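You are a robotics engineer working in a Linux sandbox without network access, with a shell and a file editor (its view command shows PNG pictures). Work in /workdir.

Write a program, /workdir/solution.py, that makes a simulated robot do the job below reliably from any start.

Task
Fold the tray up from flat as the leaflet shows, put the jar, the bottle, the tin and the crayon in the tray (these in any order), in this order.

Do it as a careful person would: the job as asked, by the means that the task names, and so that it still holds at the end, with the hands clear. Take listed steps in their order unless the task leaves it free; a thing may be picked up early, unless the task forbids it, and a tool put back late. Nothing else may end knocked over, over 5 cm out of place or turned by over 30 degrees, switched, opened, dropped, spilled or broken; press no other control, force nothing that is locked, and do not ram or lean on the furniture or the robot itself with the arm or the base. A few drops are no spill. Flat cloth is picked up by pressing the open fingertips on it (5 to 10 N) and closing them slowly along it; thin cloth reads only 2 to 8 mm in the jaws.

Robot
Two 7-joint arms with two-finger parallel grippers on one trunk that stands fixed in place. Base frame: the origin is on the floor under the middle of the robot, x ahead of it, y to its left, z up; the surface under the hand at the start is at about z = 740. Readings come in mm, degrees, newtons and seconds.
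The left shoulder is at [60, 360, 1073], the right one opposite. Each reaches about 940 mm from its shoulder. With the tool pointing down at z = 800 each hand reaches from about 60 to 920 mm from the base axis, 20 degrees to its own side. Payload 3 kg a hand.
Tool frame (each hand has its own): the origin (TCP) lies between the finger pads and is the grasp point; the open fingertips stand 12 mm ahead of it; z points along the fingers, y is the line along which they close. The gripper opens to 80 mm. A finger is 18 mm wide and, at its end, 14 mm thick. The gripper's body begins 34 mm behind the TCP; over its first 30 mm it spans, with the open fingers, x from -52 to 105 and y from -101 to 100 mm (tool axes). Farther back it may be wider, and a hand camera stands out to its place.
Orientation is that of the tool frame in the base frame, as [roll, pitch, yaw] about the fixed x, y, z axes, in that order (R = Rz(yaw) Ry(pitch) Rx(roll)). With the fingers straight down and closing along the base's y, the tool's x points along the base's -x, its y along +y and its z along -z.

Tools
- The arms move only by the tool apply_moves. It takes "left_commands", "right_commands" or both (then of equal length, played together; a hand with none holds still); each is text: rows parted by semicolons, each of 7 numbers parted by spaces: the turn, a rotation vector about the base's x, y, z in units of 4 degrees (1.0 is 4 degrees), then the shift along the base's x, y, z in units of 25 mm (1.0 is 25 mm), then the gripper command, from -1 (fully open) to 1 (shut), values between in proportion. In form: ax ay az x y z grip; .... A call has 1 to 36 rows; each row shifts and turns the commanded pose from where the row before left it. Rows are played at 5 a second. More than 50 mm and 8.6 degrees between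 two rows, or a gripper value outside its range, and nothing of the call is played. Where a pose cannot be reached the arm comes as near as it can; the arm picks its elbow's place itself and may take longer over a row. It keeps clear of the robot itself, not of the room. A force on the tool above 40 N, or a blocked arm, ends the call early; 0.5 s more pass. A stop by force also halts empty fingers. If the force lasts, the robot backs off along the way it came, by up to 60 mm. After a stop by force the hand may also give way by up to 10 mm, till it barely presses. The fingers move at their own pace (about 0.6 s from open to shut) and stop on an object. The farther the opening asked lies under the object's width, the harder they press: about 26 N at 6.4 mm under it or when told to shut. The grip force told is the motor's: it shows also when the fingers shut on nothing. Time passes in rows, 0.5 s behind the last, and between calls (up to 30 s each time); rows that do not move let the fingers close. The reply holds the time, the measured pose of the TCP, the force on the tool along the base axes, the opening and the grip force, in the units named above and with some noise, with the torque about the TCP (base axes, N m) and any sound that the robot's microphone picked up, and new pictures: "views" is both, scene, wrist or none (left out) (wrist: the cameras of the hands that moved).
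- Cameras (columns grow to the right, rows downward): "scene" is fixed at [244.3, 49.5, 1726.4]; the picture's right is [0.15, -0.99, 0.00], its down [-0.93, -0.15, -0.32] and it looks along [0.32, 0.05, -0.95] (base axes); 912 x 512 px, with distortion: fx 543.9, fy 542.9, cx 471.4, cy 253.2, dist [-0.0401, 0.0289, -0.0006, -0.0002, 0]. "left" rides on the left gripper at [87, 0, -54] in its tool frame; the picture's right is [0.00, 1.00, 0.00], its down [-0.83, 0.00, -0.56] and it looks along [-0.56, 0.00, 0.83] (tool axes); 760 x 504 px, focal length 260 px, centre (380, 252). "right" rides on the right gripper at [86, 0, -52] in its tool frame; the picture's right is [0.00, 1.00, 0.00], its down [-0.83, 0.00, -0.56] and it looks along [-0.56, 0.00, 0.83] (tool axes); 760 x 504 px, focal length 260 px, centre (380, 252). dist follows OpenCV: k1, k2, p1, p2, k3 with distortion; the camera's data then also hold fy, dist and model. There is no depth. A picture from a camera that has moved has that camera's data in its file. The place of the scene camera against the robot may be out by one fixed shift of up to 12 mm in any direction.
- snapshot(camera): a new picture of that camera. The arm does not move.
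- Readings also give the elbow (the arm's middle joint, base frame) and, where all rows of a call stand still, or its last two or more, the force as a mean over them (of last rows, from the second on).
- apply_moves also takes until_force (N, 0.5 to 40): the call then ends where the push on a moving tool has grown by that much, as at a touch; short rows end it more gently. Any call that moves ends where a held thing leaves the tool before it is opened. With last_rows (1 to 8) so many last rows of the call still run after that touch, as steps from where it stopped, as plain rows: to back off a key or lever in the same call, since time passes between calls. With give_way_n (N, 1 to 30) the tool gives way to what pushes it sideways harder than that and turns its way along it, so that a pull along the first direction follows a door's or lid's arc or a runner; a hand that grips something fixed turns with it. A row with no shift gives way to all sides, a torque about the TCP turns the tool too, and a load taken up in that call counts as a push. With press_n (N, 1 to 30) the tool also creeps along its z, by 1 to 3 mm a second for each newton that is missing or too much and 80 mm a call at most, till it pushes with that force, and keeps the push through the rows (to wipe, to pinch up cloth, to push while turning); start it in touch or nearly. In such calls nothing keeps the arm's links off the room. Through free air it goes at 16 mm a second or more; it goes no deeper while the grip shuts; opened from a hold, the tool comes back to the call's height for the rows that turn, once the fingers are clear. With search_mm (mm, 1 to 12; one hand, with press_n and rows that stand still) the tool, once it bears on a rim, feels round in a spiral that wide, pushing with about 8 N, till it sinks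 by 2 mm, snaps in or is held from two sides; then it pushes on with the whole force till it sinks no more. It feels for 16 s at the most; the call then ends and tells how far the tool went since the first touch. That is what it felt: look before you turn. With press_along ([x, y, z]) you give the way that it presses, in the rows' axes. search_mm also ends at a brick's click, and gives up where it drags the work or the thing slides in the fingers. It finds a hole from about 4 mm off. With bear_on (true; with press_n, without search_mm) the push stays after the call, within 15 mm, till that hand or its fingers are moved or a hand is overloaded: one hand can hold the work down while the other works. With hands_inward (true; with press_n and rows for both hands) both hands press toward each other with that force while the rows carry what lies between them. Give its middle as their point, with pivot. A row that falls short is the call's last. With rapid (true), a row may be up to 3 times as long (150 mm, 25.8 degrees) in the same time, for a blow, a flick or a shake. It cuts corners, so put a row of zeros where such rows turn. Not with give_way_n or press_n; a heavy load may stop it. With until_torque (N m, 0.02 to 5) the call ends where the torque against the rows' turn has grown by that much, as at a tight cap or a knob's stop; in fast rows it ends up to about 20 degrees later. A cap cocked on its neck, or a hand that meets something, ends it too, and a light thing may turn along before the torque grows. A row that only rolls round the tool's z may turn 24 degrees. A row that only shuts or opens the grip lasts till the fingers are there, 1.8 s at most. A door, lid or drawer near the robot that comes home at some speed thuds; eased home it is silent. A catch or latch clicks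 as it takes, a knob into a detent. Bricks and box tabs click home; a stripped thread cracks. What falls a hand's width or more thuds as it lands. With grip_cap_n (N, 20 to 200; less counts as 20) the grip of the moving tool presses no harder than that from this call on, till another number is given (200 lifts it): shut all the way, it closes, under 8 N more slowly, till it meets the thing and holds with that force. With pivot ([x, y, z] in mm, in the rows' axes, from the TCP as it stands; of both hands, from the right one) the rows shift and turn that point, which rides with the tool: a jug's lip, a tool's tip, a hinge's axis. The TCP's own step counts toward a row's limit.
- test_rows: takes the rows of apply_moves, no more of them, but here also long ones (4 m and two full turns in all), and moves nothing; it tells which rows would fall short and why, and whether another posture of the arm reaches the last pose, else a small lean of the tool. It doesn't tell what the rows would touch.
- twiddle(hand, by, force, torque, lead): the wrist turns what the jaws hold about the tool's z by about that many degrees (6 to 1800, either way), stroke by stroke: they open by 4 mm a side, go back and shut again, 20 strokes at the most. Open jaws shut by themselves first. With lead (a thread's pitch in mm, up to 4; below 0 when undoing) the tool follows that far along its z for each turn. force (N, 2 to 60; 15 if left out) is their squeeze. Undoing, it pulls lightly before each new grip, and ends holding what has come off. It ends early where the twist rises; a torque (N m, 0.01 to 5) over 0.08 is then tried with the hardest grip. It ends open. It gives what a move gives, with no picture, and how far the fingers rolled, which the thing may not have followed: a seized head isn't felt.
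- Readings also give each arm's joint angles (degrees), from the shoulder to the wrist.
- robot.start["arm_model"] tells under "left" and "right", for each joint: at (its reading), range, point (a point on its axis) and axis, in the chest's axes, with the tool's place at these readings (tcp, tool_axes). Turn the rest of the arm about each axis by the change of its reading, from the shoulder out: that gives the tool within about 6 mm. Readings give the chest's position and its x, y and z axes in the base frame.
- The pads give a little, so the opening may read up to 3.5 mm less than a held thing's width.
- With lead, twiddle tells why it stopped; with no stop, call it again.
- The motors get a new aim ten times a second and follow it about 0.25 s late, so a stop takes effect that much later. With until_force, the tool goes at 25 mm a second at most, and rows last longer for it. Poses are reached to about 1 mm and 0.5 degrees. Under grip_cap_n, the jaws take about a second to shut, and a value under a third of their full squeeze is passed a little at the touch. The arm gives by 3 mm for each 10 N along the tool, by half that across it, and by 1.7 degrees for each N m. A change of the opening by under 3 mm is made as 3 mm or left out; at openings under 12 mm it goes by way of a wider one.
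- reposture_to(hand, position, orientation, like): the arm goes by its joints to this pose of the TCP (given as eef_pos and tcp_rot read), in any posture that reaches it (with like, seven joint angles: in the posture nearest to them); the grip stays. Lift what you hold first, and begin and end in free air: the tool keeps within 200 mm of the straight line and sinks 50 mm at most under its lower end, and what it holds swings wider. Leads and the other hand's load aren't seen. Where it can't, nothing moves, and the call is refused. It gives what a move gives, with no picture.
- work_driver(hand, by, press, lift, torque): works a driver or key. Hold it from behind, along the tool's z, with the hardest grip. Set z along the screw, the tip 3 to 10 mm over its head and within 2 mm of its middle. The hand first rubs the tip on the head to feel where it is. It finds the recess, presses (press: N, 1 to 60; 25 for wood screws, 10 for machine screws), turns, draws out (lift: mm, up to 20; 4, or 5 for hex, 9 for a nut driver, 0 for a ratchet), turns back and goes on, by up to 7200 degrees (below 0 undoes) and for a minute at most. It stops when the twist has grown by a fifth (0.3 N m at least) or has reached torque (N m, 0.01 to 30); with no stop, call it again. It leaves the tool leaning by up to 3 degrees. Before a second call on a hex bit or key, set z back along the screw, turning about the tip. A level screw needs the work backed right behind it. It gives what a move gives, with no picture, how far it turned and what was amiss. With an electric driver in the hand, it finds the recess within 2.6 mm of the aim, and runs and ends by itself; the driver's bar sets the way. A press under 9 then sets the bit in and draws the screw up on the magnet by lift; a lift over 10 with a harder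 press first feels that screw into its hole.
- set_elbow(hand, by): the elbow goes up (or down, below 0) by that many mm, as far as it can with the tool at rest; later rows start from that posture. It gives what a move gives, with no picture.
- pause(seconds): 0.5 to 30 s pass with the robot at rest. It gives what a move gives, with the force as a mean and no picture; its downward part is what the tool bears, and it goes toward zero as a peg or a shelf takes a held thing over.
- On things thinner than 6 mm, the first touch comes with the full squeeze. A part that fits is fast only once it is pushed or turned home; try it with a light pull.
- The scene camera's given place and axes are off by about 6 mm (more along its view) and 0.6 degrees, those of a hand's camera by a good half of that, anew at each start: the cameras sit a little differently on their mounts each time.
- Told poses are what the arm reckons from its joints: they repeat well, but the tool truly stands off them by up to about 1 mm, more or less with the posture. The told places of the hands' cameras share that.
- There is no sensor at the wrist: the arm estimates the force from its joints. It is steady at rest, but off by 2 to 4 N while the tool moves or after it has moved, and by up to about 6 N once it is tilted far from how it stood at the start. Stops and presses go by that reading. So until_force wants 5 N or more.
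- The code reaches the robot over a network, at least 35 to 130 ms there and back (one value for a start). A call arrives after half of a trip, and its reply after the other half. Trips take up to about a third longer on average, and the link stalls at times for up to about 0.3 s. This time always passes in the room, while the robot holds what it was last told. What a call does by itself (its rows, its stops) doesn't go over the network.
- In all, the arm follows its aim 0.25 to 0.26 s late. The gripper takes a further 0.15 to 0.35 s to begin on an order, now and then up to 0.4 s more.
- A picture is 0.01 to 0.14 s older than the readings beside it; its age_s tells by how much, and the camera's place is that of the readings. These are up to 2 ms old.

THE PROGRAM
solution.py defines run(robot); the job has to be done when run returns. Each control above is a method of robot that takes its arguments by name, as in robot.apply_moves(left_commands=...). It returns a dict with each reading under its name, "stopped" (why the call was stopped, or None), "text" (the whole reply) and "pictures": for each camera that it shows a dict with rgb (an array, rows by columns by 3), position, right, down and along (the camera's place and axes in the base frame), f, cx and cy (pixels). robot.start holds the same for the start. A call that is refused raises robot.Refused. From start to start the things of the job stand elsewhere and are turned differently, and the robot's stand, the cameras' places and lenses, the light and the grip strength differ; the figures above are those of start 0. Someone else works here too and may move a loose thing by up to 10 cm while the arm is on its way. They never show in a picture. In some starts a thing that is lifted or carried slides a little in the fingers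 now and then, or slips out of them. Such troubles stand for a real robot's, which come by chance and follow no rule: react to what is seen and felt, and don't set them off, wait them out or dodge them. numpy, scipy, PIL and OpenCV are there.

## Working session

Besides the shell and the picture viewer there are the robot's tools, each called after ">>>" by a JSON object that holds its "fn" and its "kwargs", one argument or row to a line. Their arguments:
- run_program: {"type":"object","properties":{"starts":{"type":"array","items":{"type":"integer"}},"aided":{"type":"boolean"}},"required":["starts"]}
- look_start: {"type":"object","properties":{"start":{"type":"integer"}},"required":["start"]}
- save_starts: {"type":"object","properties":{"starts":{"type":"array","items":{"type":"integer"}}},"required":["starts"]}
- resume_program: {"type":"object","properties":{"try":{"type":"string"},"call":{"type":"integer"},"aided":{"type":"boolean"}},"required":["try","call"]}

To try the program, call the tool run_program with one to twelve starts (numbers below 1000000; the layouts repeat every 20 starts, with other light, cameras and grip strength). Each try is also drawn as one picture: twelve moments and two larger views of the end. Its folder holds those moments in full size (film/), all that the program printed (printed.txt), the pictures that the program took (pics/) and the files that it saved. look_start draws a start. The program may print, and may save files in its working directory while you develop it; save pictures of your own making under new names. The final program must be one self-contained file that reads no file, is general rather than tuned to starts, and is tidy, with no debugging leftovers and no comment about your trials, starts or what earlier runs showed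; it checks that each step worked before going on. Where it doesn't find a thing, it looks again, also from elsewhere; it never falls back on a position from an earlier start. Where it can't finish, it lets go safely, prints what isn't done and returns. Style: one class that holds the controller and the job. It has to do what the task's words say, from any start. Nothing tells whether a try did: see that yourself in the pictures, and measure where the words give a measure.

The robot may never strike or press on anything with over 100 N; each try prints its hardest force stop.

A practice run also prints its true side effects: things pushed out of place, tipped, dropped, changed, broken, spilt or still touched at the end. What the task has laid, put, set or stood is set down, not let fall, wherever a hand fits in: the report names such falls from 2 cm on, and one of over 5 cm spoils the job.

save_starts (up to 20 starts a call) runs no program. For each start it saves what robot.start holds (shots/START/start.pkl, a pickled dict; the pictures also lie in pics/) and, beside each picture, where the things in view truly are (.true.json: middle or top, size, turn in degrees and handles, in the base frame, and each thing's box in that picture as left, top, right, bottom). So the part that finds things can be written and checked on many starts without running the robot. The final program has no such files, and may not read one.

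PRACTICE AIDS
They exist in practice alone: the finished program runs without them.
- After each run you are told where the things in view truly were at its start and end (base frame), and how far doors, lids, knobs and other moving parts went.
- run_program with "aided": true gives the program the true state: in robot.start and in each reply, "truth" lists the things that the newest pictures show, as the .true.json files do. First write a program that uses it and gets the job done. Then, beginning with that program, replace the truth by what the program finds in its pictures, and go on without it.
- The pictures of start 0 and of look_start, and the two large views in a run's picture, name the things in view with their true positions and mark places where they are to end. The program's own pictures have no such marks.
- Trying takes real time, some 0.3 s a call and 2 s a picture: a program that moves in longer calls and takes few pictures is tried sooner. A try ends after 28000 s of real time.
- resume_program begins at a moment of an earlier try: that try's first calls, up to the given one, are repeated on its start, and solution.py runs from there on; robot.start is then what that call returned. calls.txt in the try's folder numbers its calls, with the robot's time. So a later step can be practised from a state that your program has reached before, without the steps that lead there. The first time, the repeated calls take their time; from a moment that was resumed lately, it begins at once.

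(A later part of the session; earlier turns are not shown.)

```bash
cd /workdir && ls && cat job.py
```

```text
__pycache__
ctl.py
dev.py
exp.py
job.py
mont.py
pics
runs
shots
sight.py
solution.py
start0
t1.py
t2.py
t3.py
t4.py
tmp
vis.py
"""Fold the roll-end tray from its flat blank, then put the four things into it.

Places on the work are given as (v, u, z) in a Frame: v away from the robot, u to the left, z up
from the board's top. A hand is +1 (left) or -1 (right), which also mirrors its moves.
"""
from collections import namedtuple
from functools import partial

import cv2
import numpy as np
from scipy.ndimage import map_coordinates
from scipy.optimize import least_squares, minimize
from scipy.spatial.transform import Rotation

Frame = namedtuple('Frame', 'x y yaw')
Pose = namedtuple('Pose', 'p yaw lean width')  # yaw 0: camera toward the robot; lean: wrist toward +x, +y
View = namedtuple('View', 'hand rgb position axes f centre')
Shape = namedtuple('Shape', 'width length hold colour parts spot')
Lie = namedtuple('Lie', 'x y z heading tilt')  # a thing's middle and the way of its axis
Grasp = namedtuple('Grasp', 'pose up span height slant fits_tray')

LEFT, RIGHT = 1, -1
HANDS = {LEFT: 'left', RIGHT: 'right'}
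OPEN = 80
TIP = 12.6  # fingertips ahead of the TCP
TABLE, TOP = 740., 758.  # heights of the table and of the board on it
BOARD_V, BOARD_U = 170, 350  # half sizes of the board
CARD, RIM = 3., 61.5  # thickness of the card, height of the tray
DOWN = Rotation.from_matrix(np.diag([-1., 1., -1.]))


def polar(angle):
    return np.array([np.cos(np.radians(angle)), np.sin(np.radians(angle))])


def about(axis, angle):
    return Rotation.from_euler(axis, angle, degrees=True)


def tipped(lean):
    return Rotation.from_rotvec([-lean[1], lean[0], 0], degrees=True)


def attitude(yaw, lean):
    return tipped(lean) * about('z', yaw) * DOWN


def lean_of(up):
    return np.degrees(up[:2]) / np.sinc(np.arccos(np.clip(up[2], -1, 1)) / np.pi)


def to_base(frame, p):
    return about('z', frame.yaw).apply(p) + [frame.x, frame.y, TOP]


def to_frame(frame, p):
    return about('z', -frame.yaw).apply(np.asarray(p) - [frame.x, frame.y, TOP])


def placed(frame, p, yaw, width, lean=(0, 0), tip=(0, 0, TIP)):
    """The pose that brings the tool's point `tip` to p; yaw and lean are taken in the frame."""
    yaw, lean = yaw + frame.yaw, about('z', frame.yaw).apply([*lean, 0])[:2]
    return Pose(to_base(frame, p) - attitude(yaw, lean).apply(tip), yaw, lean, width)


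def edges(z, *lines):
    return np.array([[(*a, z), (*b, z)] for a, b in lines], float)


def opposite(lines):
    return lines * [-1, -1, 1]


def drum(radius, low, high):
    return np.array([(*radius * polar(a), z) for a in range(0, 360, 20) for z in (low, high)])


def bar(low, high):
    return np.array([(x, y, z) for x in (-9., 9.) for y in (-9., 9.) for z in (low, high)])


def ramp(value, start, end):
    return np.clip((value - start) / (end - start), 0, 1)


# Outlines, each edge with the card (or the board) on its left, and the colour mixes that show them.
FLAP = edges(CARD, ((64, 176), (61.5, 228)), ((59, 230), (52, 230)), ((18, 230), (-18, 230)),
             ((-52, 230), (-59, 230)), ((-61.5, 228), (-64, 176)))
FLAT_WALL = edges(CARD, ((72, -168), (107, -168)), ((125.5, -104), (125.5, 104)), ((107, 168), (72, 168)))
ROLL = edges(RIM - 1.5, ((64, 109.5), (-64, 109.5)))
WALL_TOP = edges(RIM, ((66.5, -96), (66.5, 96)))
BLANK = np.vstack([FLAP, opposite(FLAP), FLAT_WALL, opposite(FLAT_WALL)])
BOARD = edges(0, ((-BOARD_V, 340), (-BOARD_V, -340)), ((-160, -BOARD_U), (160, -BOARD_U)),
              ((160, BOARD_U), (-160, BOARD_U)))
PALE, BROWN = np.array([-0.55, 0, 1]), np.array([1, -1.25, 0])
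BOARD_COLOUR = np.array([1, 0.74, 0.51])

# A thing's parts lie along its z. Each weighs the colours (blue, grey, yellow, amber, wood) that it covers.
# hold: height of the fingertips over its foot; spot: its place (v, u) in the tray and the hand's yaw there.
BLUE, GREY, YELLOW, AMBER = range(4)
THINGS = {
    'crayon': Shape(18, 70, 7, BLUE, [(bar(-35, -25), (1, -0.3, -1, -1, -1)), (bar(25, 35), (1, -0.3, -1, -1, -1)),
                                      (bar(-25, 25), (-0.5, 0.5, -1, -1, -1))], (-28, -52, 90)),
    'tin': Shape(50, 24, 11, YELLOW, [(drum(20.5, 12, 12), (-1, -0.3, 1, -0.5, -0.5)),
                                      (drum(25, 12, 12), (0, 0.3, 0.3, -0.5, -0.5))], (-28, 38, 0)),
    'bottle': Shape(33, 52, 16, AMBER, [(drum(16.5, -26, 9), (-1, 0, 0, 1, -0.7)),
                                        (drum(10, 13, 26), (-0.5, 0.7, -0.3, -0.3, -1))], (28, -42, 0)),
    'jar': Shape(45, 52, 22, BLUE, [(drum(22.5, -26, 26), (1, 0, -1, -1, -1))], (30, 40, 0)),
}

# Points on the underside of the gripper's body and camera, in the tool's axes.
BODY = np.array([(x, y, 34.) for x in (-31, 0, 31) for y in range(-100, 101, 20)]
                + [(x, y, 40.) for x in (-52, 55, 80, 105) for y in (-22, 0, 22)]) * [1, 1, -1]


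class Job:
    def __init__(self, robot):
        self.robot = robot
        self.reply = robot.start
        self.pose = {}
        for h in HANDS:
            self.take_pose(h, self.read(h, 'opening'))
        self.mount = {h: np.zeros(6) for h in HANDS}
        self.gain = {}
        self.board = self.tray = Frame(680, 0, 0)
        self.near = LEFT
        self.clicks = 0
        self.outline = BLANK
        self.shut_ends = set()
        self.lies = {}
        self.packed = set()

    # ---------------------------------------------------------------- the arms

    def read(self, h, what):
        return np.array(self.reply[f'{HANDS[h]}_{what}'], float)

    @staticmethod
    def pose_of(h, p, turn, width):
        """The Pose for a rotation, with the yaw inside the range of that hand's wrist."""
        lean = lean_of(-turn.as_matrix()[:, 2])
        yaw = (tipped(lean).inv() * turn * DOWN.inv()).as_rotvec(degrees=True)[2]
        return Pose(p, (yaw + 180 + 65 * h) % 360 - 180 - 65 * h, lean, width)

    def take_pose(self, h, width):
        turn = Rotation.from_euler('xyz', self.read(h, 'tcp_rot'), degrees=True)
        self.pose[h] = self.pose_of(h, self.read(h, 'eef_pos'), turn, width)

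    def rows(self, h, path):
        rows = []
        for b in path:
            a, self.pose[h] = self.pose[h], b
            turn = (attitude(b.yaw, b.lean) * attitude(a.yaw, a.lean).inv()).as_rotvec(degrees=True)
            numbers = *turn / 4, *(b.p - a.p) / 25, np.clip(1 - b.width / 40, -1, 1)
            rows.append(' '.join(f'{n:.4f}' for n in numbers))
        return '; '.join(rows)

    def play(self, paths, **options):
        """Play a list of poses for each hand. Tells whether a touch ended it; any other stop raises."""
        count = max(map(len, paths.values()))
        paths = {h: path + path[-1:] * (count - len(path)) for h, path in paths.items()}
        for i in range(0, count, 36):
            before = dict(self.pose)
            commands = {f'{HANDS[h]}_commands': self.rows(h, path[i:i + 36]) for h, path in paths.items()}
            try:
                self.reply = self.robot.apply_moves(**commands, **options)
            except self.robot.Refused as refusal:
                self.pose = before
                raise RuntimeError(f'a move was refused: {refusal}') from refusal
            self.clicks += str(self.reply.get('heard')).count('click')
            stop = self.reply['stopped']
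            if stop or any(np.linalg.norm(self.pose[h].p - self.read(h, 'eef_pos')) > 18 for h in paths):
                for h in paths:
                    self.take_pose(h, self.pose[h].width)
                if stop and 'until_force' in options:
                    return True
                raise RuntimeError(stop or 'an arm fell short')
        return False

    def path(self, h, goals, step):
        a, path = self.pose[h], []
        for b in goals:
            turn = np.hypot(b.yaw - a.yaw, np.linalg.norm(b.lean - a.lean))
            count = int(np.ceil(max(np.linalg.norm(b.p - a.p) / step, turn / 7.5, 1)))
            path += [Pose(*(x + (y - x) * k / count for x, y in zip(a, b))) for k in range(1, count + 1)]
            a = b
        return path

    def move(self, h, *goals, step=35, **options):
        return self.play({h: self.path(h, goals, step)}, **options)

    def beside(self, h, way):
        return self.pose[h]._replace(p=self.pose[h].p + way)

    def shift(self, h, way, **options):
        return self.move(h, self.beside(h, way), **options)

    def grip(self, h, width):
        self.play({h: [self.pose[h]._replace(width=width)]})
        return float(self.read(h, 'opening'))

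    def dwell(self, h, seconds):
        self.play({h: [self.pose[h]] * round(5 * seconds)})

    def bear_down(self, h, force, side=(0, 0)):
        """Touch down and press. The arm bends outward under the load, so that drag is taken out too."""
        zero = self.read(h, 'wrist_force')
        self.shift(h, [0, 0, -16], step=2, until_force=8)
        outward = self.pose[h].p[:2] - [60, 360 * h]
        outward /= np.linalg.norm(outward)
        for _ in range(6):
            miss = [*side, force] - (self.read(h, 'wrist_force') - zero)
            if np.linalg.norm(miss) < 2.5:
                return
            way = np.clip(-0.4 * miss, -6, 6)
            way[:2] = np.clip(way[:2], -1.5, 1.5) + 0.28 * way[2] * outward
            self.shift(h, way, step=3)
        if miss[2] > force / 2:
            raise RuntimeError('the holding hand found nothing to bear on')

    def posture(self, h, pose, swing):
        """Joint angles for a pose, with the elbow swung `swing` mm outward, away from the other arm."""
        arm = self.robot.start['arm_model'][HANDS[h]]
        goal, turn = pose.p - self.reply['chest position'], attitude(pose.yaw, pose.lean)
        ahead = goal[:2] - arm['point'][0][:2]
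        bearing = np.degrees(np.arctan2(ahead[1], ahead[0]))
        outward = h * np.r_[polar(bearing + 90), 0]

        def misses(angles):
            axes, origin, joints = np.eye(3), np.zeros(3), []
            for angle, at, point, axis in zip(angles, arm['at'], arm['point'], arm['axis']):
                joints.append(axes @ point + origin)
                joint = Rotation.from_rotvec(np.multiply(axis, angle - at), degrees=True).as_matrix()
                origin, axes = origin + axes @ (point - joint @ point), axes @ joint
            tool = Rotation.from_matrix(axes @ np.transpose(arm['tool_axes']))
            return np.r_[axes @ arm['tcp'] + origin - goal, (tool * turn.inv()).as_rotvec() * 300,
                         ((joints[3] - joints[0]) @ outward - swing) / 20]

        low, high = np.array(arm['range'], float).T
        low[1] = 0
        seed = np.clip([-h * bearing - 45, 35, 60, 120, -45, 45, h * (pose.yaw - bearing) + 25], low + 6, high - 6)
        return least_squares(misses, seed, bounds=(low + 4, high - 4), xtol=1e-4, ftol=1e-4, max_nfev=40).x

    def rise(self, h):
        if self.pose[h].p[2] < TOP + 130:
            self.shift(h, [0, 0, TOP + 135 - self.pose[h].p[2]])

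    def hover(self, h, pose, swing=100):
        """Go through free air to the pose, or to a safe height over it."""
        self.rise(h)
        if abs(pose.width - self.pose[h].width) > 1:
            self.grip(h, pose.width)
        pose = pose._replace(p=np.maximum(pose.p, [-np.inf, -np.inf, TOP + 135]))
        if max(np.abs(np.subtract(a, b)).max() for a, b in zip(pose, self.pose[h])) < 12:
            self.move(h, pose)
            return
        try:
            self.reply = self.robot.reposture_to(
                hand=HANDS[h], position=pose.p.tolist(), like=self.posture(h, pose, swing).tolist(),
                orientation=attitude(pose.yaw, pose.lean).as_euler('xyz', degrees=True).tolist())
        except self.robot.Refused:
            self.move(h, pose)
            return
        self.pose[h] = pose
        if self.reply['stopped']:
            self.take_pose(h, pose.width)
            raise RuntimeError(self.reply['stopped'])

    def rest_pose(self, h):
        return placed(self.board, (-175, 350 * h, 240), 0, OPEN)

    def stand_by(self, *hands):
        for h in hands:
            self.rise(h)
        for h in hands:
            self.hover(h, self.rest_pose(h), 60)

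    def let_go(self):
        """Ease both grips and draw the hands up, whatever state a step has left them in."""
        for h in HANDS:
            for _ in range(3):
                try:
                    if self.pose[h].width < self.read(h, 'opening') - 1:
                        self.grip(h, min(self.read(h, 'opening') + 12, OPEN))
                    self.rise(h)
                    break
                except RuntimeError as trouble:
                    print(f'The {HANDS[h]} hand is held up: {trouble}')

    # ---------------------------------------------------------------- pictures

    def picture(self, h):
        self.dwell(h, 0.4)
        shot = self.robot.snapshot(camera=HANDS[h])['pictures'][HANDS[h]]
        return self.view_of(h, shot)

    @staticmethod
    def view_of(h, shot):
        return View(h, np.float32(shot['rgb']), np.array(shot['position']),
                    np.array([shot['right'], shot['down'], shot['along']]), shot['f'],
                    np.array([shot['cx'], shot['cy']]))

    def look_down(self, h, p, height=170):
        """A picture from straight over the point p."""
        self.hover(h, placed(Frame(*p[:2], self.board.yaw), (-45, 0, height), -180 * h, OPEN, (-30, 0)))
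        return self.picture(h)

    def camera(self, view):
        """The camera's place and axes, set right by the measured error of its mount."""
        mount = self.mount[view.hand]
        return view.position + mount[:3] @ view.axes, cv2.Rodrigues(np.radians(mount[3:]))[0].T @ view.axes

    def project(self, view, points):
        position, axes = self.camera(view)
        seen = (points - position) @ axes.T
        return view.centre + view.f * seen[..., :2] / np.maximum(seen[..., 2:], 1)

    def ground(self, view, pixel, z):
        position, axes = self.camera(view)
        ray = np.r_[(pixel - view.centre) / view.f, 1] @ axes
        return position + ray * (z - position[2]) / min(ray[2], -1e-3)

    @staticmethod
    def in_sight(view, pixels):
        """Which pixels lie in the picture and clear of the open fingers and the gripper's body."""
        side, low = np.moveaxis(pixels - view.centre, -1, 0)
        finger = (low > 75) & (abs(side) > 88) & (abs(side) < 98 + low)
        return (abs(side) < view.centre[0] - 4) & (low > 4 - view.centre[1]) & (low < 185) & ~finger

    @staticmethod
    def sample(image, pixels):
        return map_coordinates(image, np.moveaxis(pixels[..., ::-1] - 0.5, -1, 0), order=1, mode='nearest')

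    # ---------------------------------------------------------------- finding the card and the board

    @staticmethod
    def stations(outline):
        """Points along an outline, and for each a second point 1 mm farther along its edge."""
        pairs = []
        for a, b in outline:
            length = np.linalg.norm(b - a)
            pairs += [(p, p + (b - a) / length) for p in np.linspace(a, b, int(length / 6) + 2)]
        return np.moveaxis(pairs, 1, 0)

    def across(self, view, frame, stations):
        """The stations' pixels and the outline's outward normals there."""
        a, b = (self.project(view, to_base(frame, p)) for p in stations)
        normal = (b - a)[:, ::-1] * [-1, 1]
        return a, normal / np.maximum(np.linalg.norm(normal, axis=1, keepdims=True), 1e-6)

    def search_outline(self, views, outline, mix, guess, reach, turn):
        """The frame within `reach` mm and `turn` degrees of the guess where the outline shows best."""
        cell = 4
        half = int(np.linalg.norm(outline[..., :2], axis=2).max() / cell) + 4
        span = np.arange(-half - reach // cell, half + reach // cell + 1) * cell
        grid = np.stack(np.meshgrid(guess.x + span, guess.y + span, TOP + np.median(outline[..., 2]),
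                                    indexing='ij'), -1)[:, :, 0]
        total = count = 0
        for view in views:
            pixels = self.project(view, grid)
            seen = self.in_sight(view, pixels)
            total, count = total + seen * self.sample(cv2.blur(view.rgb @ mix, (3, 3)), pixels), count + seen
        plan = np.float32(total / np.maximum(count, 1))
        at, onward = self.stations(outline)
        outward = np.cross(onward - at, [0, 0, 5])
        found = []
        for yaw in guess.yaw + np.arange(-turn, turn + 1, 2):
            kernel = np.zeros((2 * half + 1,) * 2, np.float32)
            for sign in (1, -1):
                cells = np.rint(about('z', yaw).apply(at - sign * outward) / cell).astype(int) + half
                np.add.at(kernel, (cells[:, 0], cells[:, 1]), sign)
            _, score, _, (j, i) = cv2.minMaxLoc(cv2.matchTemplate(plan, kernel, cv2.TM_CCORR))
            found.append((score, Frame(*grid[i + half, j + half, :2], yaw)))
        return max(found)[1]

    def fit_outline(self, views, outline, mix, frame, calibrate=False):
        """Draw the outline onto the pictures' edges, with the cameras' mounts free too if asked.

        Returns the frame and the share of the outline that lies on an edge."""
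        stations = self.stations(outline)
        images = [cv2.GaussianBlur(view.rgb @ mix, (0, 0), 0.7) for view in views]
        hands = list(HANDS) if calibrate else []
        doubt = np.tile([4, 4, 4, 0.4, 0.4, 0.4], len(hands))

        def misses(x, marks):
            self.mount.update(zip(hands, x[3:].reshape(-1, 6)))
            gaps = [((self.project(view, to_base(Frame(*x[:3]), p)) - edge) * normal)[good].sum(1)
                    for view, p, edge, normal, good in marks]
            return np.concatenate([*gaps, (x[:3] - frame) / 10, x[3:] / doubt])

        for reach in (9, 5, 3, 2):
            steps = np.arange(-reach, reach + 0.1, 0.5)
            marks, shown = [], 0
            for view, image in zip(views, images):
                at, normal = self.across(view, frame, stations)
                line = at[:, None] + steps[:, None] * normal[:, None]
                fall = self.sample(image, line - normal[:, None]) - self.sample(image, line + normal[:, None])
                weight = np.maximum(fall - 0.75 * fall.max(1, keepdims=True), 0) + 1e-9
                seen = self.in_sight(view, at)
                good = seen & (fall.max(1) > 5) & (abs(steps[fall.argmax(1)]) < reach)
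                marks.append((view, stations[0], at + normal * (weight @ steps / weight.sum(1))[:, None], normal, good))
                shown += seen.sum()
            x = np.concatenate([frame, *(self.mount[h] for h in hands)])
            x = least_squares(misses, x, args=(marks,), loss='cauchy', f_scale=reach / 4, x_scale='jac', max_nfev=30).x
            gaps = misses(x, marks)[:-len(x)]
            frame = Frame(*x[:3])
        return frame, np.sum(abs(gaps) < 1.2) / max(shown, 30)

    def panel_angle(self, view, edge_at, angles):
        """The angle at which a hinged panel's free edge, edge_at(angle), shows most clearly."""
        image = cv2.GaussianBlur(view.rgb @ PALE, (0, 0), 0.7)

        def contrast(angle):
            at, normal = self.across(view, self.tray, self.stations([edge_at(angle)]))
            fall = self.sample(image, at - 1.2 * normal) - self.sample(image, at + 1.2 * normal)
            return np.percentile(fall * self.in_sight(view, at), 30)

        return max(angles, key=contrast)

    def survey(self):
        """Find the blank and the board; views from all round also give the cameras' mounts and colours."""
        self.play({h: self.path(h, [Pose(np.array([470., 220 * h, 1030]), 0, np.zeros(2), OPEN)], 35) for h in HANDS})
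        for lean in (0, -12, 12):
            self.play({h: self.path(h, [self.pose[h]._replace(lean=np.array([lean, 0]))], 35) for h in HANDS})
            views = [self.picture(h) for h in HANDS]
            guess = self.search_outline(views, BLANK, PALE, self.tray, 280, 30)
            tray, share = self.fit_outline(views, BLANK, PALE, guess)
            if share > 0.25:
                break
        else:
            raise RuntimeError('the flat tray was not found')
        self.board = self.tray = tray
        self.stand_by(*HANDS)
        views += [self.picture(h) for h in HANDS]
        overhead = []
        for h in HANDS:
            self.hover(h, placed(tray, (-30, 110 * h, 170), -90 * h, OPEN))
            views.append(self.picture(h))
            overhead.append(self.look_down(h, tray))
            self.stand_by(h)
        self.tray, share = self.fit_outline(views + overhead, BLANK, PALE, tray, calibrate=True)
        guess = self.search_outline(overhead, BOARD, BROWN, self.tray, 120, 20)
        self.board, board_share = self.fit_outline(overhead, BOARD, BROWN, guess)
        if share < 0.4 or board_share < 0.25:
            raise RuntimeError('the tray and its board could not be measured')
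        self.near = LEFT if self.board.y > 0 else RIGHT
        self.balance(overhead)
        self.spot_things(views + overhead)

    def balance(self, views):
        bare = to_base(self.board, [(v, u, 0) for v in range(-120, 121, 20) for u in (-280, -260, 260, 280)])
        for view in views:
            pixels = self.project(view, bare)
            colour = np.median([self.sample(view.rgb[..., k], pixels) for k in range(3)], axis=1)
            self.gain[view.hand] = BOARD_COLOUR * colour[0] / colour

    def find_tray(self, h, u=0):
        """Measure where the tray is now, from over its point (0, u). Returns the picture."""
        for height, reach, turn in ((170, 28, 8), (260, 120, 40), (215, 180, 60)):
            view = self.look_down(h, to_base(self.tray, (0, u, 0)), height)
            guess = self.search_outline([view], self.outline, PALE, self.tray, reach, turn)
            tray, share = self.fit_outline([view], self.outline, PALE, guess)
            if share > 0.6:
                self.tray = tray
                return view
        raise RuntimeError('the tray was not found')

    def wall_angle(self, view, side):
        def top_edge(angle):
            v, z = [66, 1.5] + 59.5 * polar(angle) + 1.5 * polar(angle + 90)
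            return np.array([(side * v, -side * 80, z), (side * v, side * 80, z)])

        return self.panel_angle(view, top_edge, np.arange(0, 110, 0.5))

    def ear_angle(self, view, h, side):
        def top_edge(angle):
            ends = [[105, 0] + r * polar(angle) + 1.5 * polar(angle + 90) for r in (8, 36)]
            return np.array([(side * (70 - n), h * u, 57 + 0.07 * n) for u, n in ends])[::side * h]

        return self.panel_angle(view, top_edge, np.arange(-15, 125, 1.))

    # ---------------------------------------------------------------- finding the things

    def colours(self, view):
        """How blue, grey, yellow, amber and wooden each pixel is."""
        red, green, blue = np.moveaxis(np.log(cv2.GaussianBlur(view.rgb, (0, 0), 0.9) * self.gain[view.hand] + 6), 2, 0)
        cold, fresh = blue - red, green - red
        layers = [ramp(cold, 0.1, 0.3), ramp(cold, -0.35, -0.15) - ramp(cold, 0.1, 0.3),
                  ramp(cold, -0.75, -0.9) * ramp(fresh, -0.36, -0.28),
                  ramp(fresh, -0.38, -0.48) * ramp(fresh, -1.1, -0.9)]
        layers = np.stack([*layers, np.maximum(1 - sum(layers), 0)], -1)
        return layers * self.in_sight(view, np.moveaxis(np.indices(cold.shape)[::-1], 0, -1))[..., None]

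    def floor_under(self, p):
        """Height of the table, the board or the tray's floor under the points p."""
        v, u = abs(to_frame(self.board, p)).T[:2]
        return np.where((v < BOARD_V) & (u < BOARD_U), TOP + CARD * self.over_tray(p), TABLE)

    def over_tray(self, p, margin=0):
        v, u = abs(to_frame(self.tray, p)).T[:2]
        return (v < 65 + margin) & (u < 100 + margin)

    @staticmethod
    def half_height(shape, tilt):
        return abs(polar(tilt)) @ [shape.length / 2, shape.width / 2]

    def resting(self, shape, x, y, heading, tilt):
        return Lie(x, y, self.floor_under([x, y, 0]) + self.half_height(shape, tilt), heading, tilt)

    def blobs(self, view, layer, near, reach):
        """Where on the table the larger patches of one colour lie."""
        _, _, stats, middles = cv2.connectedComponentsWithStats(np.uint8(layer > 0.5))
        for (*_, area), middle in zip(stats[1:], middles[1:]):
            p = self.ground(view, middle, TOP + 20)
            v, u, _ = to_frame(self.board, p)
            area *= (np.linalg.norm(p - view.position) / view.f) ** 2
            if 40 < area < 6000 and -450 < v < 220 and abs(u) < 470 and np.hypot(*p[:2] - near[:2]) < reach:
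                yield area, p

    def match(self, name, views, near, reach):
        """The lie of a thing within `reach` of `near` that explains the pictures best, or None."""
        shape = THINGS[name]
        layers = [self.colours(view) for view in views]
        sums = [[np.cumsum(w := layer @ weights, 1) - w / 2 for _, weights in shape.parts] for layer in layers]
        knots = ((np.arange(8) + 0.5) / 8)[:, None, None]

        def cover(lie, used):
            """The parts' weighted colours summed over their silhouettes (by Green's rule), and their area."""
            turn = Rotation.from_euler('yz', [lie.tilt, lie.heading], degrees=True).as_matrix()
            score = area = 0
            for i, scale in used:
                for (points, _), summed in zip(shape.parts, sums[i]):
                    hull = cv2.convexHull(np.float32(self.project(views[i], points @ turn.T + lie[:3])))[:, 0]
                    step = np.roll(hull, -1, 0) - hull
                    score += scale * self.sample(summed, hull + knots * step).mean(0) @ step[:, 1]
                    area += scale * cv2.contourArea(hull)
            return score, area

        def climb(make, x, used):
            simplex = x + np.vstack([np.zeros(len(x)), 5 * np.eye(len(x))])
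            best = minimize(lambda x: -cover(make(*x), used)[0], x, method='Nelder-Mead',
                            options=dict(initial_simplex=simplex, xatol=0.3, fatol=1e9))
            return -best.fun, make(*best.x)

        starts = []
        for _, p in sorted((blob for view, layer in zip(views, layers)
                            for blob in self.blobs(view, layer[..., shape.colour], near, reach)), key=lambda b: -b[0]):
            if all(np.linalg.norm(p - q) > 25 for q in starts):
                starts.append(p)
        tilts = (90,) if name == 'crayon' else (0, 45, 90)
        found = []
        for p in starts[:6]:
            used = [(i, (np.linalg.norm(p - view.position) / view.f) ** 2) for i, view in enumerate(views)
                    if self.in_sight(view, self.project(view, p + drum(15, 0, 0))).all()]
            used = sorted(used, key=lambda entry: entry[1])[:3]
            if not used:
                continue
            free, level = [], []
            for tilt in tilts:
                trials = [self.resting(shape, p[0] + dx, p[1] + dy, heading, tilt) for dx in (-20, 0, 20)
                          for dy in (-20, 0, 20) for heading in range(0, 360, 30 if tilt else 360)]
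                start = max(trials, key=lambda lie: cover(lie, used)[0])
                free.append(climb(Lie, np.array(start), used))
            score, lie = max(free)
            flat = 90 * round(lie.tilt / 90)
            settled = climb(partial(self.resting, shape, tilt=flat), np.array([lie.x, lie.y, lie.heading]), used)
            if settled[0] > 0.9 * score:
                score, lie = settled
            found.append((score / cover(lie, used)[1], lie))
        self.note = sorted(found)[::-1]
        share, lie = max(found, default=(0, None))
        return lie if share > 0.15 else None

    def spot_things(self, views):
        for name in THINGS:
            lie = self.match(name, views, np.array(self.board), 700)
            if lie:
                self.lies[name] = lie
```

```bash
cd /workdir && cat ctl.py && cat exp.py && cat solution.py
```

```text
from collections import namedtuple
import numpy as np
from scipy.spatial.transform import Rotation
np.set_printoptions(precision=1,suppress=True,linewidth=160)
LEFT, RIGHT = 1, -1
NAME = {LEFT: 'left', RIGHT: 'right'}
DOWN = Rotation.from_matrix(np.diag([-1., 1., -1.]))
TOP=758.; TIP=12.6
Pose = namedtuple('Pose', 'p yaw lean width')
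SH={'tray front wall':'F','tray back wall':'B','tray left front ear':'LF','tray left back ear':'LB','tray right front ear':'RF','tray right back ear':'RB','tray left outer wall':'Lo','tray left wall top':'Lt','tray left inner wall':'Li','tray right outer wall':'Ro','tray right wall top':'Rt','tray right inner wall':'Ri'}
def about_z(a): return Rotation.from_euler('z', a, degrees=True)
def attitude(yaw, lean):
    return Rotation.from_rotvec([-lean[1], lean[0], 0], degrees=True) * about_z(yaw) * DOWN
def polar(a): return np.array([np.cos(np.radians(a)), np.sin(np.radians(a))])
class Frame:
    def __init__(s,x,y,yaw): s.c=np.array([x,y,TOP]); s.yaw=yaw; s.Q=about_z(yaw)
    def P(s,p): return s.c+s.Q.apply(p)
    def pose(s,p,yaw,width,lean=(0,0),tip=(0,0,TIP)):
        lean=s.Q.apply([*lean,0])[:2]; yaw=yaw+s.yaw
        return Pose(s.P(p)-attitude(yaw,lean).apply(tip),yaw,lean,width)
class Ctl:
    def __init__(s,robot):
        s.robot=robot; s.last=robot.start; s.pose={}; s.T={}; s.clicks=0; s.model=robot.start['arm_model']
        for h in NAME: s.sync(h,s.last[NAME[h]+'_opening'])
        s.learn(s.last)
    def read(s,h,k): return np.array(s.last[NAME[h]+'_'+k],float)
    def sync(s,h,width=None):
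        R=Rotation.from_euler('xyz',s.read(h,'tcp_rot'),degrees=True)
        up=-R.as_matrix()[:,2]; lean=up[:2]/np.sinc(np.arccos(min(up[2],1))/np.pi)*180/np.pi
        yaw=(attitude(0,lean).inv()*R*DOWN.inv()*Rotation.identity()).as_rotvec(degrees=True)
        M=(Rotation.from_rotvec([lean[1],-lean[0],0],degrees=True)*R*DOWN.inv()).as_matrix()
        yaw=np.degrees(np.arctan2(M[1,0],M[0,0])); yaw=(yaw+180+65*h)%360-180-65*h
        s.pose[h]=Pose(s.read(h,'eef_pos'),yaw,lean,s.pose[h].width if width is None else width)
    def rows(s,h,path):
        out=[]
        for b in path:
            a=s.pose[h]
            turn=(attitude(b.yaw,b.lean)*attitude(a.yaw,a.lean).inv()).as_rotvec(degrees=True)
            out.append(' '.join('%.4f'%v for v in (*turn/4,*(b.p-a.p)/25,np.clip(1-b.width/40,-1,1)))); s.pose[h]=b
        return '; '.join(out)
    def play(s,paths,tag='',look=False,**kw):
        n=max(map(len,paths.values()))
        paths={h:list(P)+[P[-1]]*(n-len(P)) for h,P in paths.items()}
        for i in range(0,n,36):
            s.last=s.robot.apply_moves(views=('scene' if look is True else look) if look and i+36>=n else 'none',**{NAME[h]+'_commands':s.rows(h,P[i:i+36]) for h,P in paths.items()},**kw)
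            s.clicks+=str(s.last.get('heard')).count('click')
            if s.last['stopped']: break
        s.show(paths,tag)
        if s.last['stopped'] or 'press_n' in kw:
            for h in paths: s.sync(h)
        elif max(np.linalg.norm(s.pose[h].p-s.read(h,'eef_pos')) for h in paths)>15:
            s.show(paths,'SHORT'); s.snap(); raise SystemExit('fell short')
        return s.last['stopped']
    def path(s,h,goals,step):
        a=s.pose[h]; out=[]
        for b in goals:
            n=int(np.ceil(max(np.linalg.norm(b.p-a.p)/step,np.hypot(b.yaw-a.yaw,np.linalg.norm(b.lean-a.lean))/7.5,1e-3)))
            out+=[Pose(*(x+(y-x)*k/n for x,y in zip(a,b))) for k in range(1,n+1)]; a=b
        return out
    def move(s,h,*goals,step=35,**kw): return s.play({h:s.path(h,goals,step)},**kw)
    def both(s,goals,step=35,**kw): return s.play({h:s.path(h,g,step) for h,g in goals.items()},**kw)
    def off(s,h,d): return s.pose[h]._replace(p=s.pose[h].p+d)
    def shift(s,h,d,**kw): return s.move(h,s.off(h,d),**kw)
    def grip(s,h,w,**kw): return s.play({h:[s.pose[h]._replace(width=w)]},**kw)
    def show(s,hs,tag):
        L=s.last
        if tag:
            for h in hs: print(tag,NAME[h][0],'%.0f %.0f %.1f'%tuple(s.read(h,'eef_pos')),'e %.1f %.1f %.1f'%tuple(s.read(h,'eef_pos')-s.pose[h].p),'F %.0f %.0f %.0f'%tuple(s.read(h,'wrist_force')),'o%.1f'%s.read(h,'opening'),'j3=%.0f'%s.read(h,'joint angles')[2])
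        for k in L:
            if not any(w in k for w in ('stopped','text','time_s','eef_pos','tcp_rot','wrist_','opening','grasp_force','joint angles','elbow','allow a turn','stops so far','mean force','still pressing','chest','truth','pictures','arm_model')): print('    KEY',k,str(L[k])[:160])
        if L['stopped'] and 'as much as was' not in L['stopped']: print('  STOP',L['stopped'][:90])
        if L.get('pictures'): s.learn(L)
    def learn(s,L):
        T={t['name']:t for t in L.get('truth',[])}; s.T.update(T)
        if not T: return
        print('  T',' '.join(f"{SH[n]}={T[n]['now']:.0f}" for n in SH if n in T and (abs(T[n]['now'])>0.9 or len(SH[n])==1)), '| %d %d %d y%d t%d'%(*T['tray']['centre'],T['tray']['yaw'],T['tray']['tilt']) if 'tray' in T else None)
        for e in ('left','right'):
            n=['tray %s %s'%(e,k) for k in ('outer wall','wall top','inner wall')]
            if all(k in T for k in n) and sum(T[k]['now'] for k in n)>230:
                a=np.cumsum([T[k]['now'] for k in n]); print('     tab',e[0],'u=%.2f z=%.2f'%tuple([108,1.5]+polar(a)@[58,7,58.9]))
        if 'tray' in T:
            t=T['tray']; yaw=(t['yaw']+180)%180-90
            ax=[T[n]['axis'] for n in SH if n in T and 'outer' in n]
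            e=[np.array(T[n]['pivot'][:2]) for n in ('tray left outer wall','tray right outer wall') if n in T]
            if len(e)==2: e=e[0]-e[1]; yaw=(np.degrees(np.arctan2(e[1],e[0])))%180-90
            s.tray=Frame(*t['centre'][:2],yaw)
    def snap(s,c='scene'): s.learn(s.robot.snapshot(camera=c))
    def bear(s,h,force,side=(0,0),tag='bear'):
        zero=s.read(h,'wrist_force'); s.shift(h,[0,0,-16],step=2,until_force=8)
        out=s.pose[h].p[:2]-[60,360*h]; out/=np.linalg.norm(out)
        for _ in range(5):
            miss=np.array([*side,force])-(s.read(h,'wrist_force')-zero)
            if np.linalg.norm(miss)<2.5: break
            d=np.clip(-0.4*miss,-6,6); d[:2]=np.clip(d[:2],-1.5,1.5)+0.28*d[2]*out
            s.shift(h,d,step=3)
        s.show([h],tag)
    def chain(s,h,q):
        m=s.model[NAME[h]]; R=np.eye(3); t=np.zeros(3); pts=[]
        for angle,at,point,axis in zip(q,m['at'],m['point'],m['axis']):
            pts.append(R@point+t)
            J=Rotation.from_rotvec(np.array(axis)*(angle-at),degrees=True).as_matrix()
            t=t+R@(point-J@point); R=R@J
        return R@m['tcp']+t,R@np.array(m['tool_axes']).T,pts
    def posture(s,h,pose,swing):
        from scipy.optimize import least_squares
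        m=s.model[NAME[h]]; p=pose.p-s.last['chest position']; R=attitude(pose.yaw,pose.lean)
        out=p[:2]-m['point'][0][:2]; az=np.degrees(np.arctan2(out[1],out[0])); side=h*np.r_[polar(az+90),0]
        def miss(q):
            tcp,axes,pts=s.chain(h,q)
            return np.r_[tcp-p,(Rotation.from_matrix(axes)*R.inv()).as_rotvec()*300,0.05*((pts[3]-pts[0])@side-swing)]
        lo,hi=np.array(m['range']).T; lo[1]=0
        seed=np.clip([-h*az-45,35,60,120,-45,45,h*(pose.yaw-az)+25],lo+6,hi-6)
        r=least_squares(miss,seed,bounds=(lo+4,hi-4),xtol=1e-4,ftol=1e-4,max_nfev=40)
        return r.x,r.fun
    def hover(s,h,pose,swing=130,tag=''):
        rise=TOP+135-s.pose[h].p[2]
        if rise>5: s.shift(h,[0,0,rise])
        if abs(pose.width-s.pose[h].width)>1: s.grip(h,pose.width)
        goal=pose; pose=pose._replace(p=np.r_[pose.p[:2],max(pose.p[2],TOP+135)])
        q,_=s.posture(h,pose,swing)
        t=s.last['time_s']
        s.last=s.robot.reposture_to(hand=NAME[h],position=pose.p.tolist(),orientation=attitude(pose.yaw,pose.lean).as_euler('xyz',degrees=True).tolist(),like=q.tolist())
        s.pose[h]=pose
        if s.last['stopped']: raise SystemExit('hover stopped '+s.last['stopped'])
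        if tag: print('  hover %.1fs'%(s.last['time_s']-t),q.round(),s.read(h,'joint angles').round())
        s.show([h],tag)
from ctl import *
class Job(Ctl):
    def home(s,h,yaw=None): return Pose(np.array([520.,330.*h,960.]),-90*h if yaw is None else yaw,np.zeros(2),s.pose[h].width)
    def park(s):
        tr=s.tray
        for h,n in ((LEFT,'tin'),(RIGHT,'crayon')):
            c=np.array(s.T[n]['centre'],float); yaw=0 if n=='tin' else (s.T[n]['yaw']+90)%180-90
            at=lambda c,z,w: Pose(np.array([c[0],c[1],z]),yaw,np.zeros(2),w)
            s.move(h,at(c,880,80),at(c,772.5,80)); s.grip(h,0)
            q=tr.P([-250,300*h,0])
            s.move(h,at(c,792,0),at(q,792,0),at(q,755,0),step=25); s.grip(h,80); s.move(h,at(q,880,80),s.home(h),tag='home')
    def drag(s,h,dist):
        at=lambda z: s.tray.pose([30,0,z],-180*h,80,(-32,0),(-8.5,0,11.8))
        s.move(h,at(100),at(8))
        s.shift(h,[0,0,-10],step=2,until_force=8)
        s.shift(h,[0,0,-2.5],step=1.3,tag='load')
        s.shift(h,[-dist,0,0],step=3,tag='drag')
        s.shift(h,[0,0,15],look=True)
    def wall(s,h,peak):
        """h pushes, -h holds"""
        tr=s.tray
        at=lambda z: tr.pose([20,-52*h,z],180*h,80)
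        K=(8.7,0,TIP); lean=35
        def arc(phi,bias,deep=10):
            e=polar(180-phi); n=polar(270-phi); t=polar(180-max(phi,90-lean))
            v,z=np.array([-66,1.5])+e*(60-bias)+n*1.5-t*deep
            return tr.pose([v,92*h,z],-180*h,0,(-lean,0),K)
        p=arc(0,-10,6)
        s.hover(-h,at(130),160); s.hover(h,p._replace(p=p.p+[0,0,120]),100)
        s.move(-h,at(9))
        s.bear(-h,28,(2,0))
        s.move(h,p._replace(p=p.p+[0,0,20]),p)
        s.move(h,arc(0,6,6),step=4)
        A=np.linspace(0,peak,25)[1:]
        for part in (A,):
            s.move(h,*[arc(a,np.interp(a,[0,50],[6,1]),np.interp(a,[0,20,60,140],[6,10,8,12])) for a in part],tag='arc',look=True)
        s.robot.pause(seconds=10)
        s.move(h,*[arc(a,2) for a in np.linspace(peak,60,8)[1:]])
        s.both({h:[s.off(h,[-20,0,60])],-h:[at(12),at(110)]},look=True)
    def turn(s,h,goal):
        tr=s.tray
        s.move(-h,s.home(-h),tag='away')
        at=lambda f,z,w: f.pose([-67,0,z],-90*h,w,tip=(0,0,0))
        s.hover(h,at(tr,130,50),80); s.move(h,at(tr,47,50))
        s.grip(h,0,tag='pinch')
        s.shift(h,[0,0,10])
        s.move(h,at(Frame(*goal[:2],tr.yaw),55,0),step=15)
        s.move(h,*[at(Frame(*goal[:2],tr.yaw+h*a),55,0) for a in range(6,91,6)])
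        s.move(h,*[at(Frame(*goal[:2],tr.yaw+h*a),55,0) for a in range(96,181,6)])
        s.shift(h,[0,0,-10],step=4,tag='down'); s.grip(h,50); s.shift(h,[0,0,80])
        s.move(h,s.home(h),look=True,tag='home')
    def palm(s,h,force=16):
        at=lambda z: s.tray.pose([0,70*h,z],-90*h,0)
        s.hover(h,at(130),160); s.move(h,at(24)); s.bear(h,force,tag='palm')
    def leave(s,h):
        s.move(h,s.off(h,[0,0,12]),step=4); s.move(h,s.off(h,[0,0,90]),s.home(h,s.pose[h].yaw))
    def ears(s,h,peak=143):
        tr=s.tray
        def at(side,psi,z=28,gap=0):
            d=polar(psi); m=polar(psi-90)
            u,n=42*d+(1.5+gap+10*abs(m[0])+(26 if psi<90 else 17)*abs(m[1]))*m
            return tr.pose([side*(66+0.18*z-n),h*(105+u),z+0.18*max(n,0)*0],-90*h,0)
        s.hover(h,at(-1,0,130,8),130)
        for side in (-1,1):
            s.move(h,at(side,0,80,8),at(side,0,28,8))
            s.move(h,*[at(side,a) for a in np.linspace(0,peak,16)],tag='ear',look=True)
            s.robot.pause(seconds=7)
            s.move(h,*[at(side,a) for a in np.linspace(peak,70,8)[1:]],at(side,70,80),look=True)
    def end(s,h):
        tr=s.tray
        def lift(u,z,v=-53,yaw=90,lean=35,w=0):
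            c,sn=polar(yaw)
            return tr.pose([v,h*u,z],yaw*h,w,(0,lean*h),(8.7*sn,-h*(14+w/2)*c,TIP))
        def arc(a):
            u,z=[108,1.5]+polar(a)*np.interp(a,[0,30],[115,112])
            return lift(u,z,np.interp(a,[20,75],[-53,0]),np.interp(a,[25,85],[90,0]),np.interp(a,[25,60],[35,25]),np.interp(a,[70,92],[0,41]))
        def panel(phi,r): return np.array([109,59.5])+7*polar(90+phi/2)+r*polar(90+phi)+1.5*polar(phi)
        def over(phi): return lift(*panel(phi,np.interp(phi,[10,65],[48,42])),0,0,25,41)
        def astride(phi,out=110.5):
            lean=np.interp(phi,[100,150,180],[25,6,0]); u,z=panel(phi,np.interp(phi,[65,105,140],[28,29,41]))
            w=(out-u)/polar(lean)[0]
            return tr.pose([0,h*u,z],0,w,(0,lean*h),(0,-h*w/2,TIP))
        s.hover(h,lift(243,120),100)
        s.move(h,lift(243,15),lift(243,-5)); s.move(h,lift(224,-5),step=4)
        s.move(h,*map(arc,np.linspace(0,92,19)[1:]),tag='up',look=True)
        s.move(h,*map(over,(15,25,35,45,55,65)),*map(astride,range(72,137,8)),tag='p136',look=True)
        s.latch(h)
    def latch(s,h):
        tr=s.tray
        at=lambda u,z,w: tr.pose([0,h*(110.5+u)/2,z],0,w)
        s.move(h,at(72,22,38.5),at(77,18,33.5),step=4)
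        s.shift(-h,[0,0,12],step=4)
        s.move(h,at(84,18,26.5),at(91,19,19.5),at(98,19.5,12.5),at(99,19.5,0),tag='pinch',look=True)
        for _ in range(3):
            if s.read(h,'opening')<11: break
            s.grip(h,24); s.grip(h,0,tag='repinch',look=True)
        for _ in range(3):
            s.grip(h,13.5)
            s.move(h,at(99,9,13.5),step=3,tag='press')
            s.grip(h,0,tag='shut',look=True)
            s.move(h,at(99,7,15),at(99,5,15),tag='ease',look=True)
            if s.clicks>=2: break
            s.move(h,at(99,17,15),step=4)
        s.clicks=0
        s.move(h,at(99,4,30),tag='seat')
        s.move(h,at(99,18,40),at(99,110,40),look=True)
import sys,pickle; sys.path.insert(0,'/workdir')
from exp import *
def run(robot):
    j=Job(robot); j.show=lambda *a:None; out=[]
    import builtins; P=lambda p,yaw=0,lean=(0,0):Pose(np.array(p,float),yaw,np.array(lean,float),80)
    def shot(h,tag):
        L=robot.snapshot(camera=NAME[h]); out.append((tag,h,L['pictures'][NAME[h]],j.read(h,'eef_pos'),j.read(h,'tcp_rot')))
        j.T.update({t['name']:t for t in L.get('truth',[])})
    j.both({h:[P([470,220*h,1030])] for h in NAME})
    for h in NAME: shot(h,'first')
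    j.snap(); tr=j.tray
    rest=lambda h: tr.pose([-150,350*h,240],0,80)
    j.both({h:[rest(h)] for h in NAME})
    for h in NAME:
        shot(h,'rest')
        for n in (('jar','tin') if h==LEFT else ('bottle','crayon')):
            c=np.array(j.T[n]['centre'],float); lean=(-10,0) if c[0]>740 else (0,0)
            j.move(h,P(c+[-60,-70*h,150],0,lean)); shot(h,n)
            j.move(h,P(c+[-60,70*h,150],0,lean)); shot(h,n)
            j.move(h,P(c+[-15,0,85],0,lean)); shot(h,n)
            j.shift(h,[-50,0,80])
        for p,yaw,lean in (([-50,60*h,200],0,(0,0)),([-30,110*h,170],-90*h,(0,0)),([-50,0,170],-180*h,(-30,0))):
            j.move(h,tr.pose(p,yaw,80,lean)); shot(h,'calib')
        j.move(h,rest(h))
    pickle.dump((out,j.T),open('views.pkl','wb'))
```

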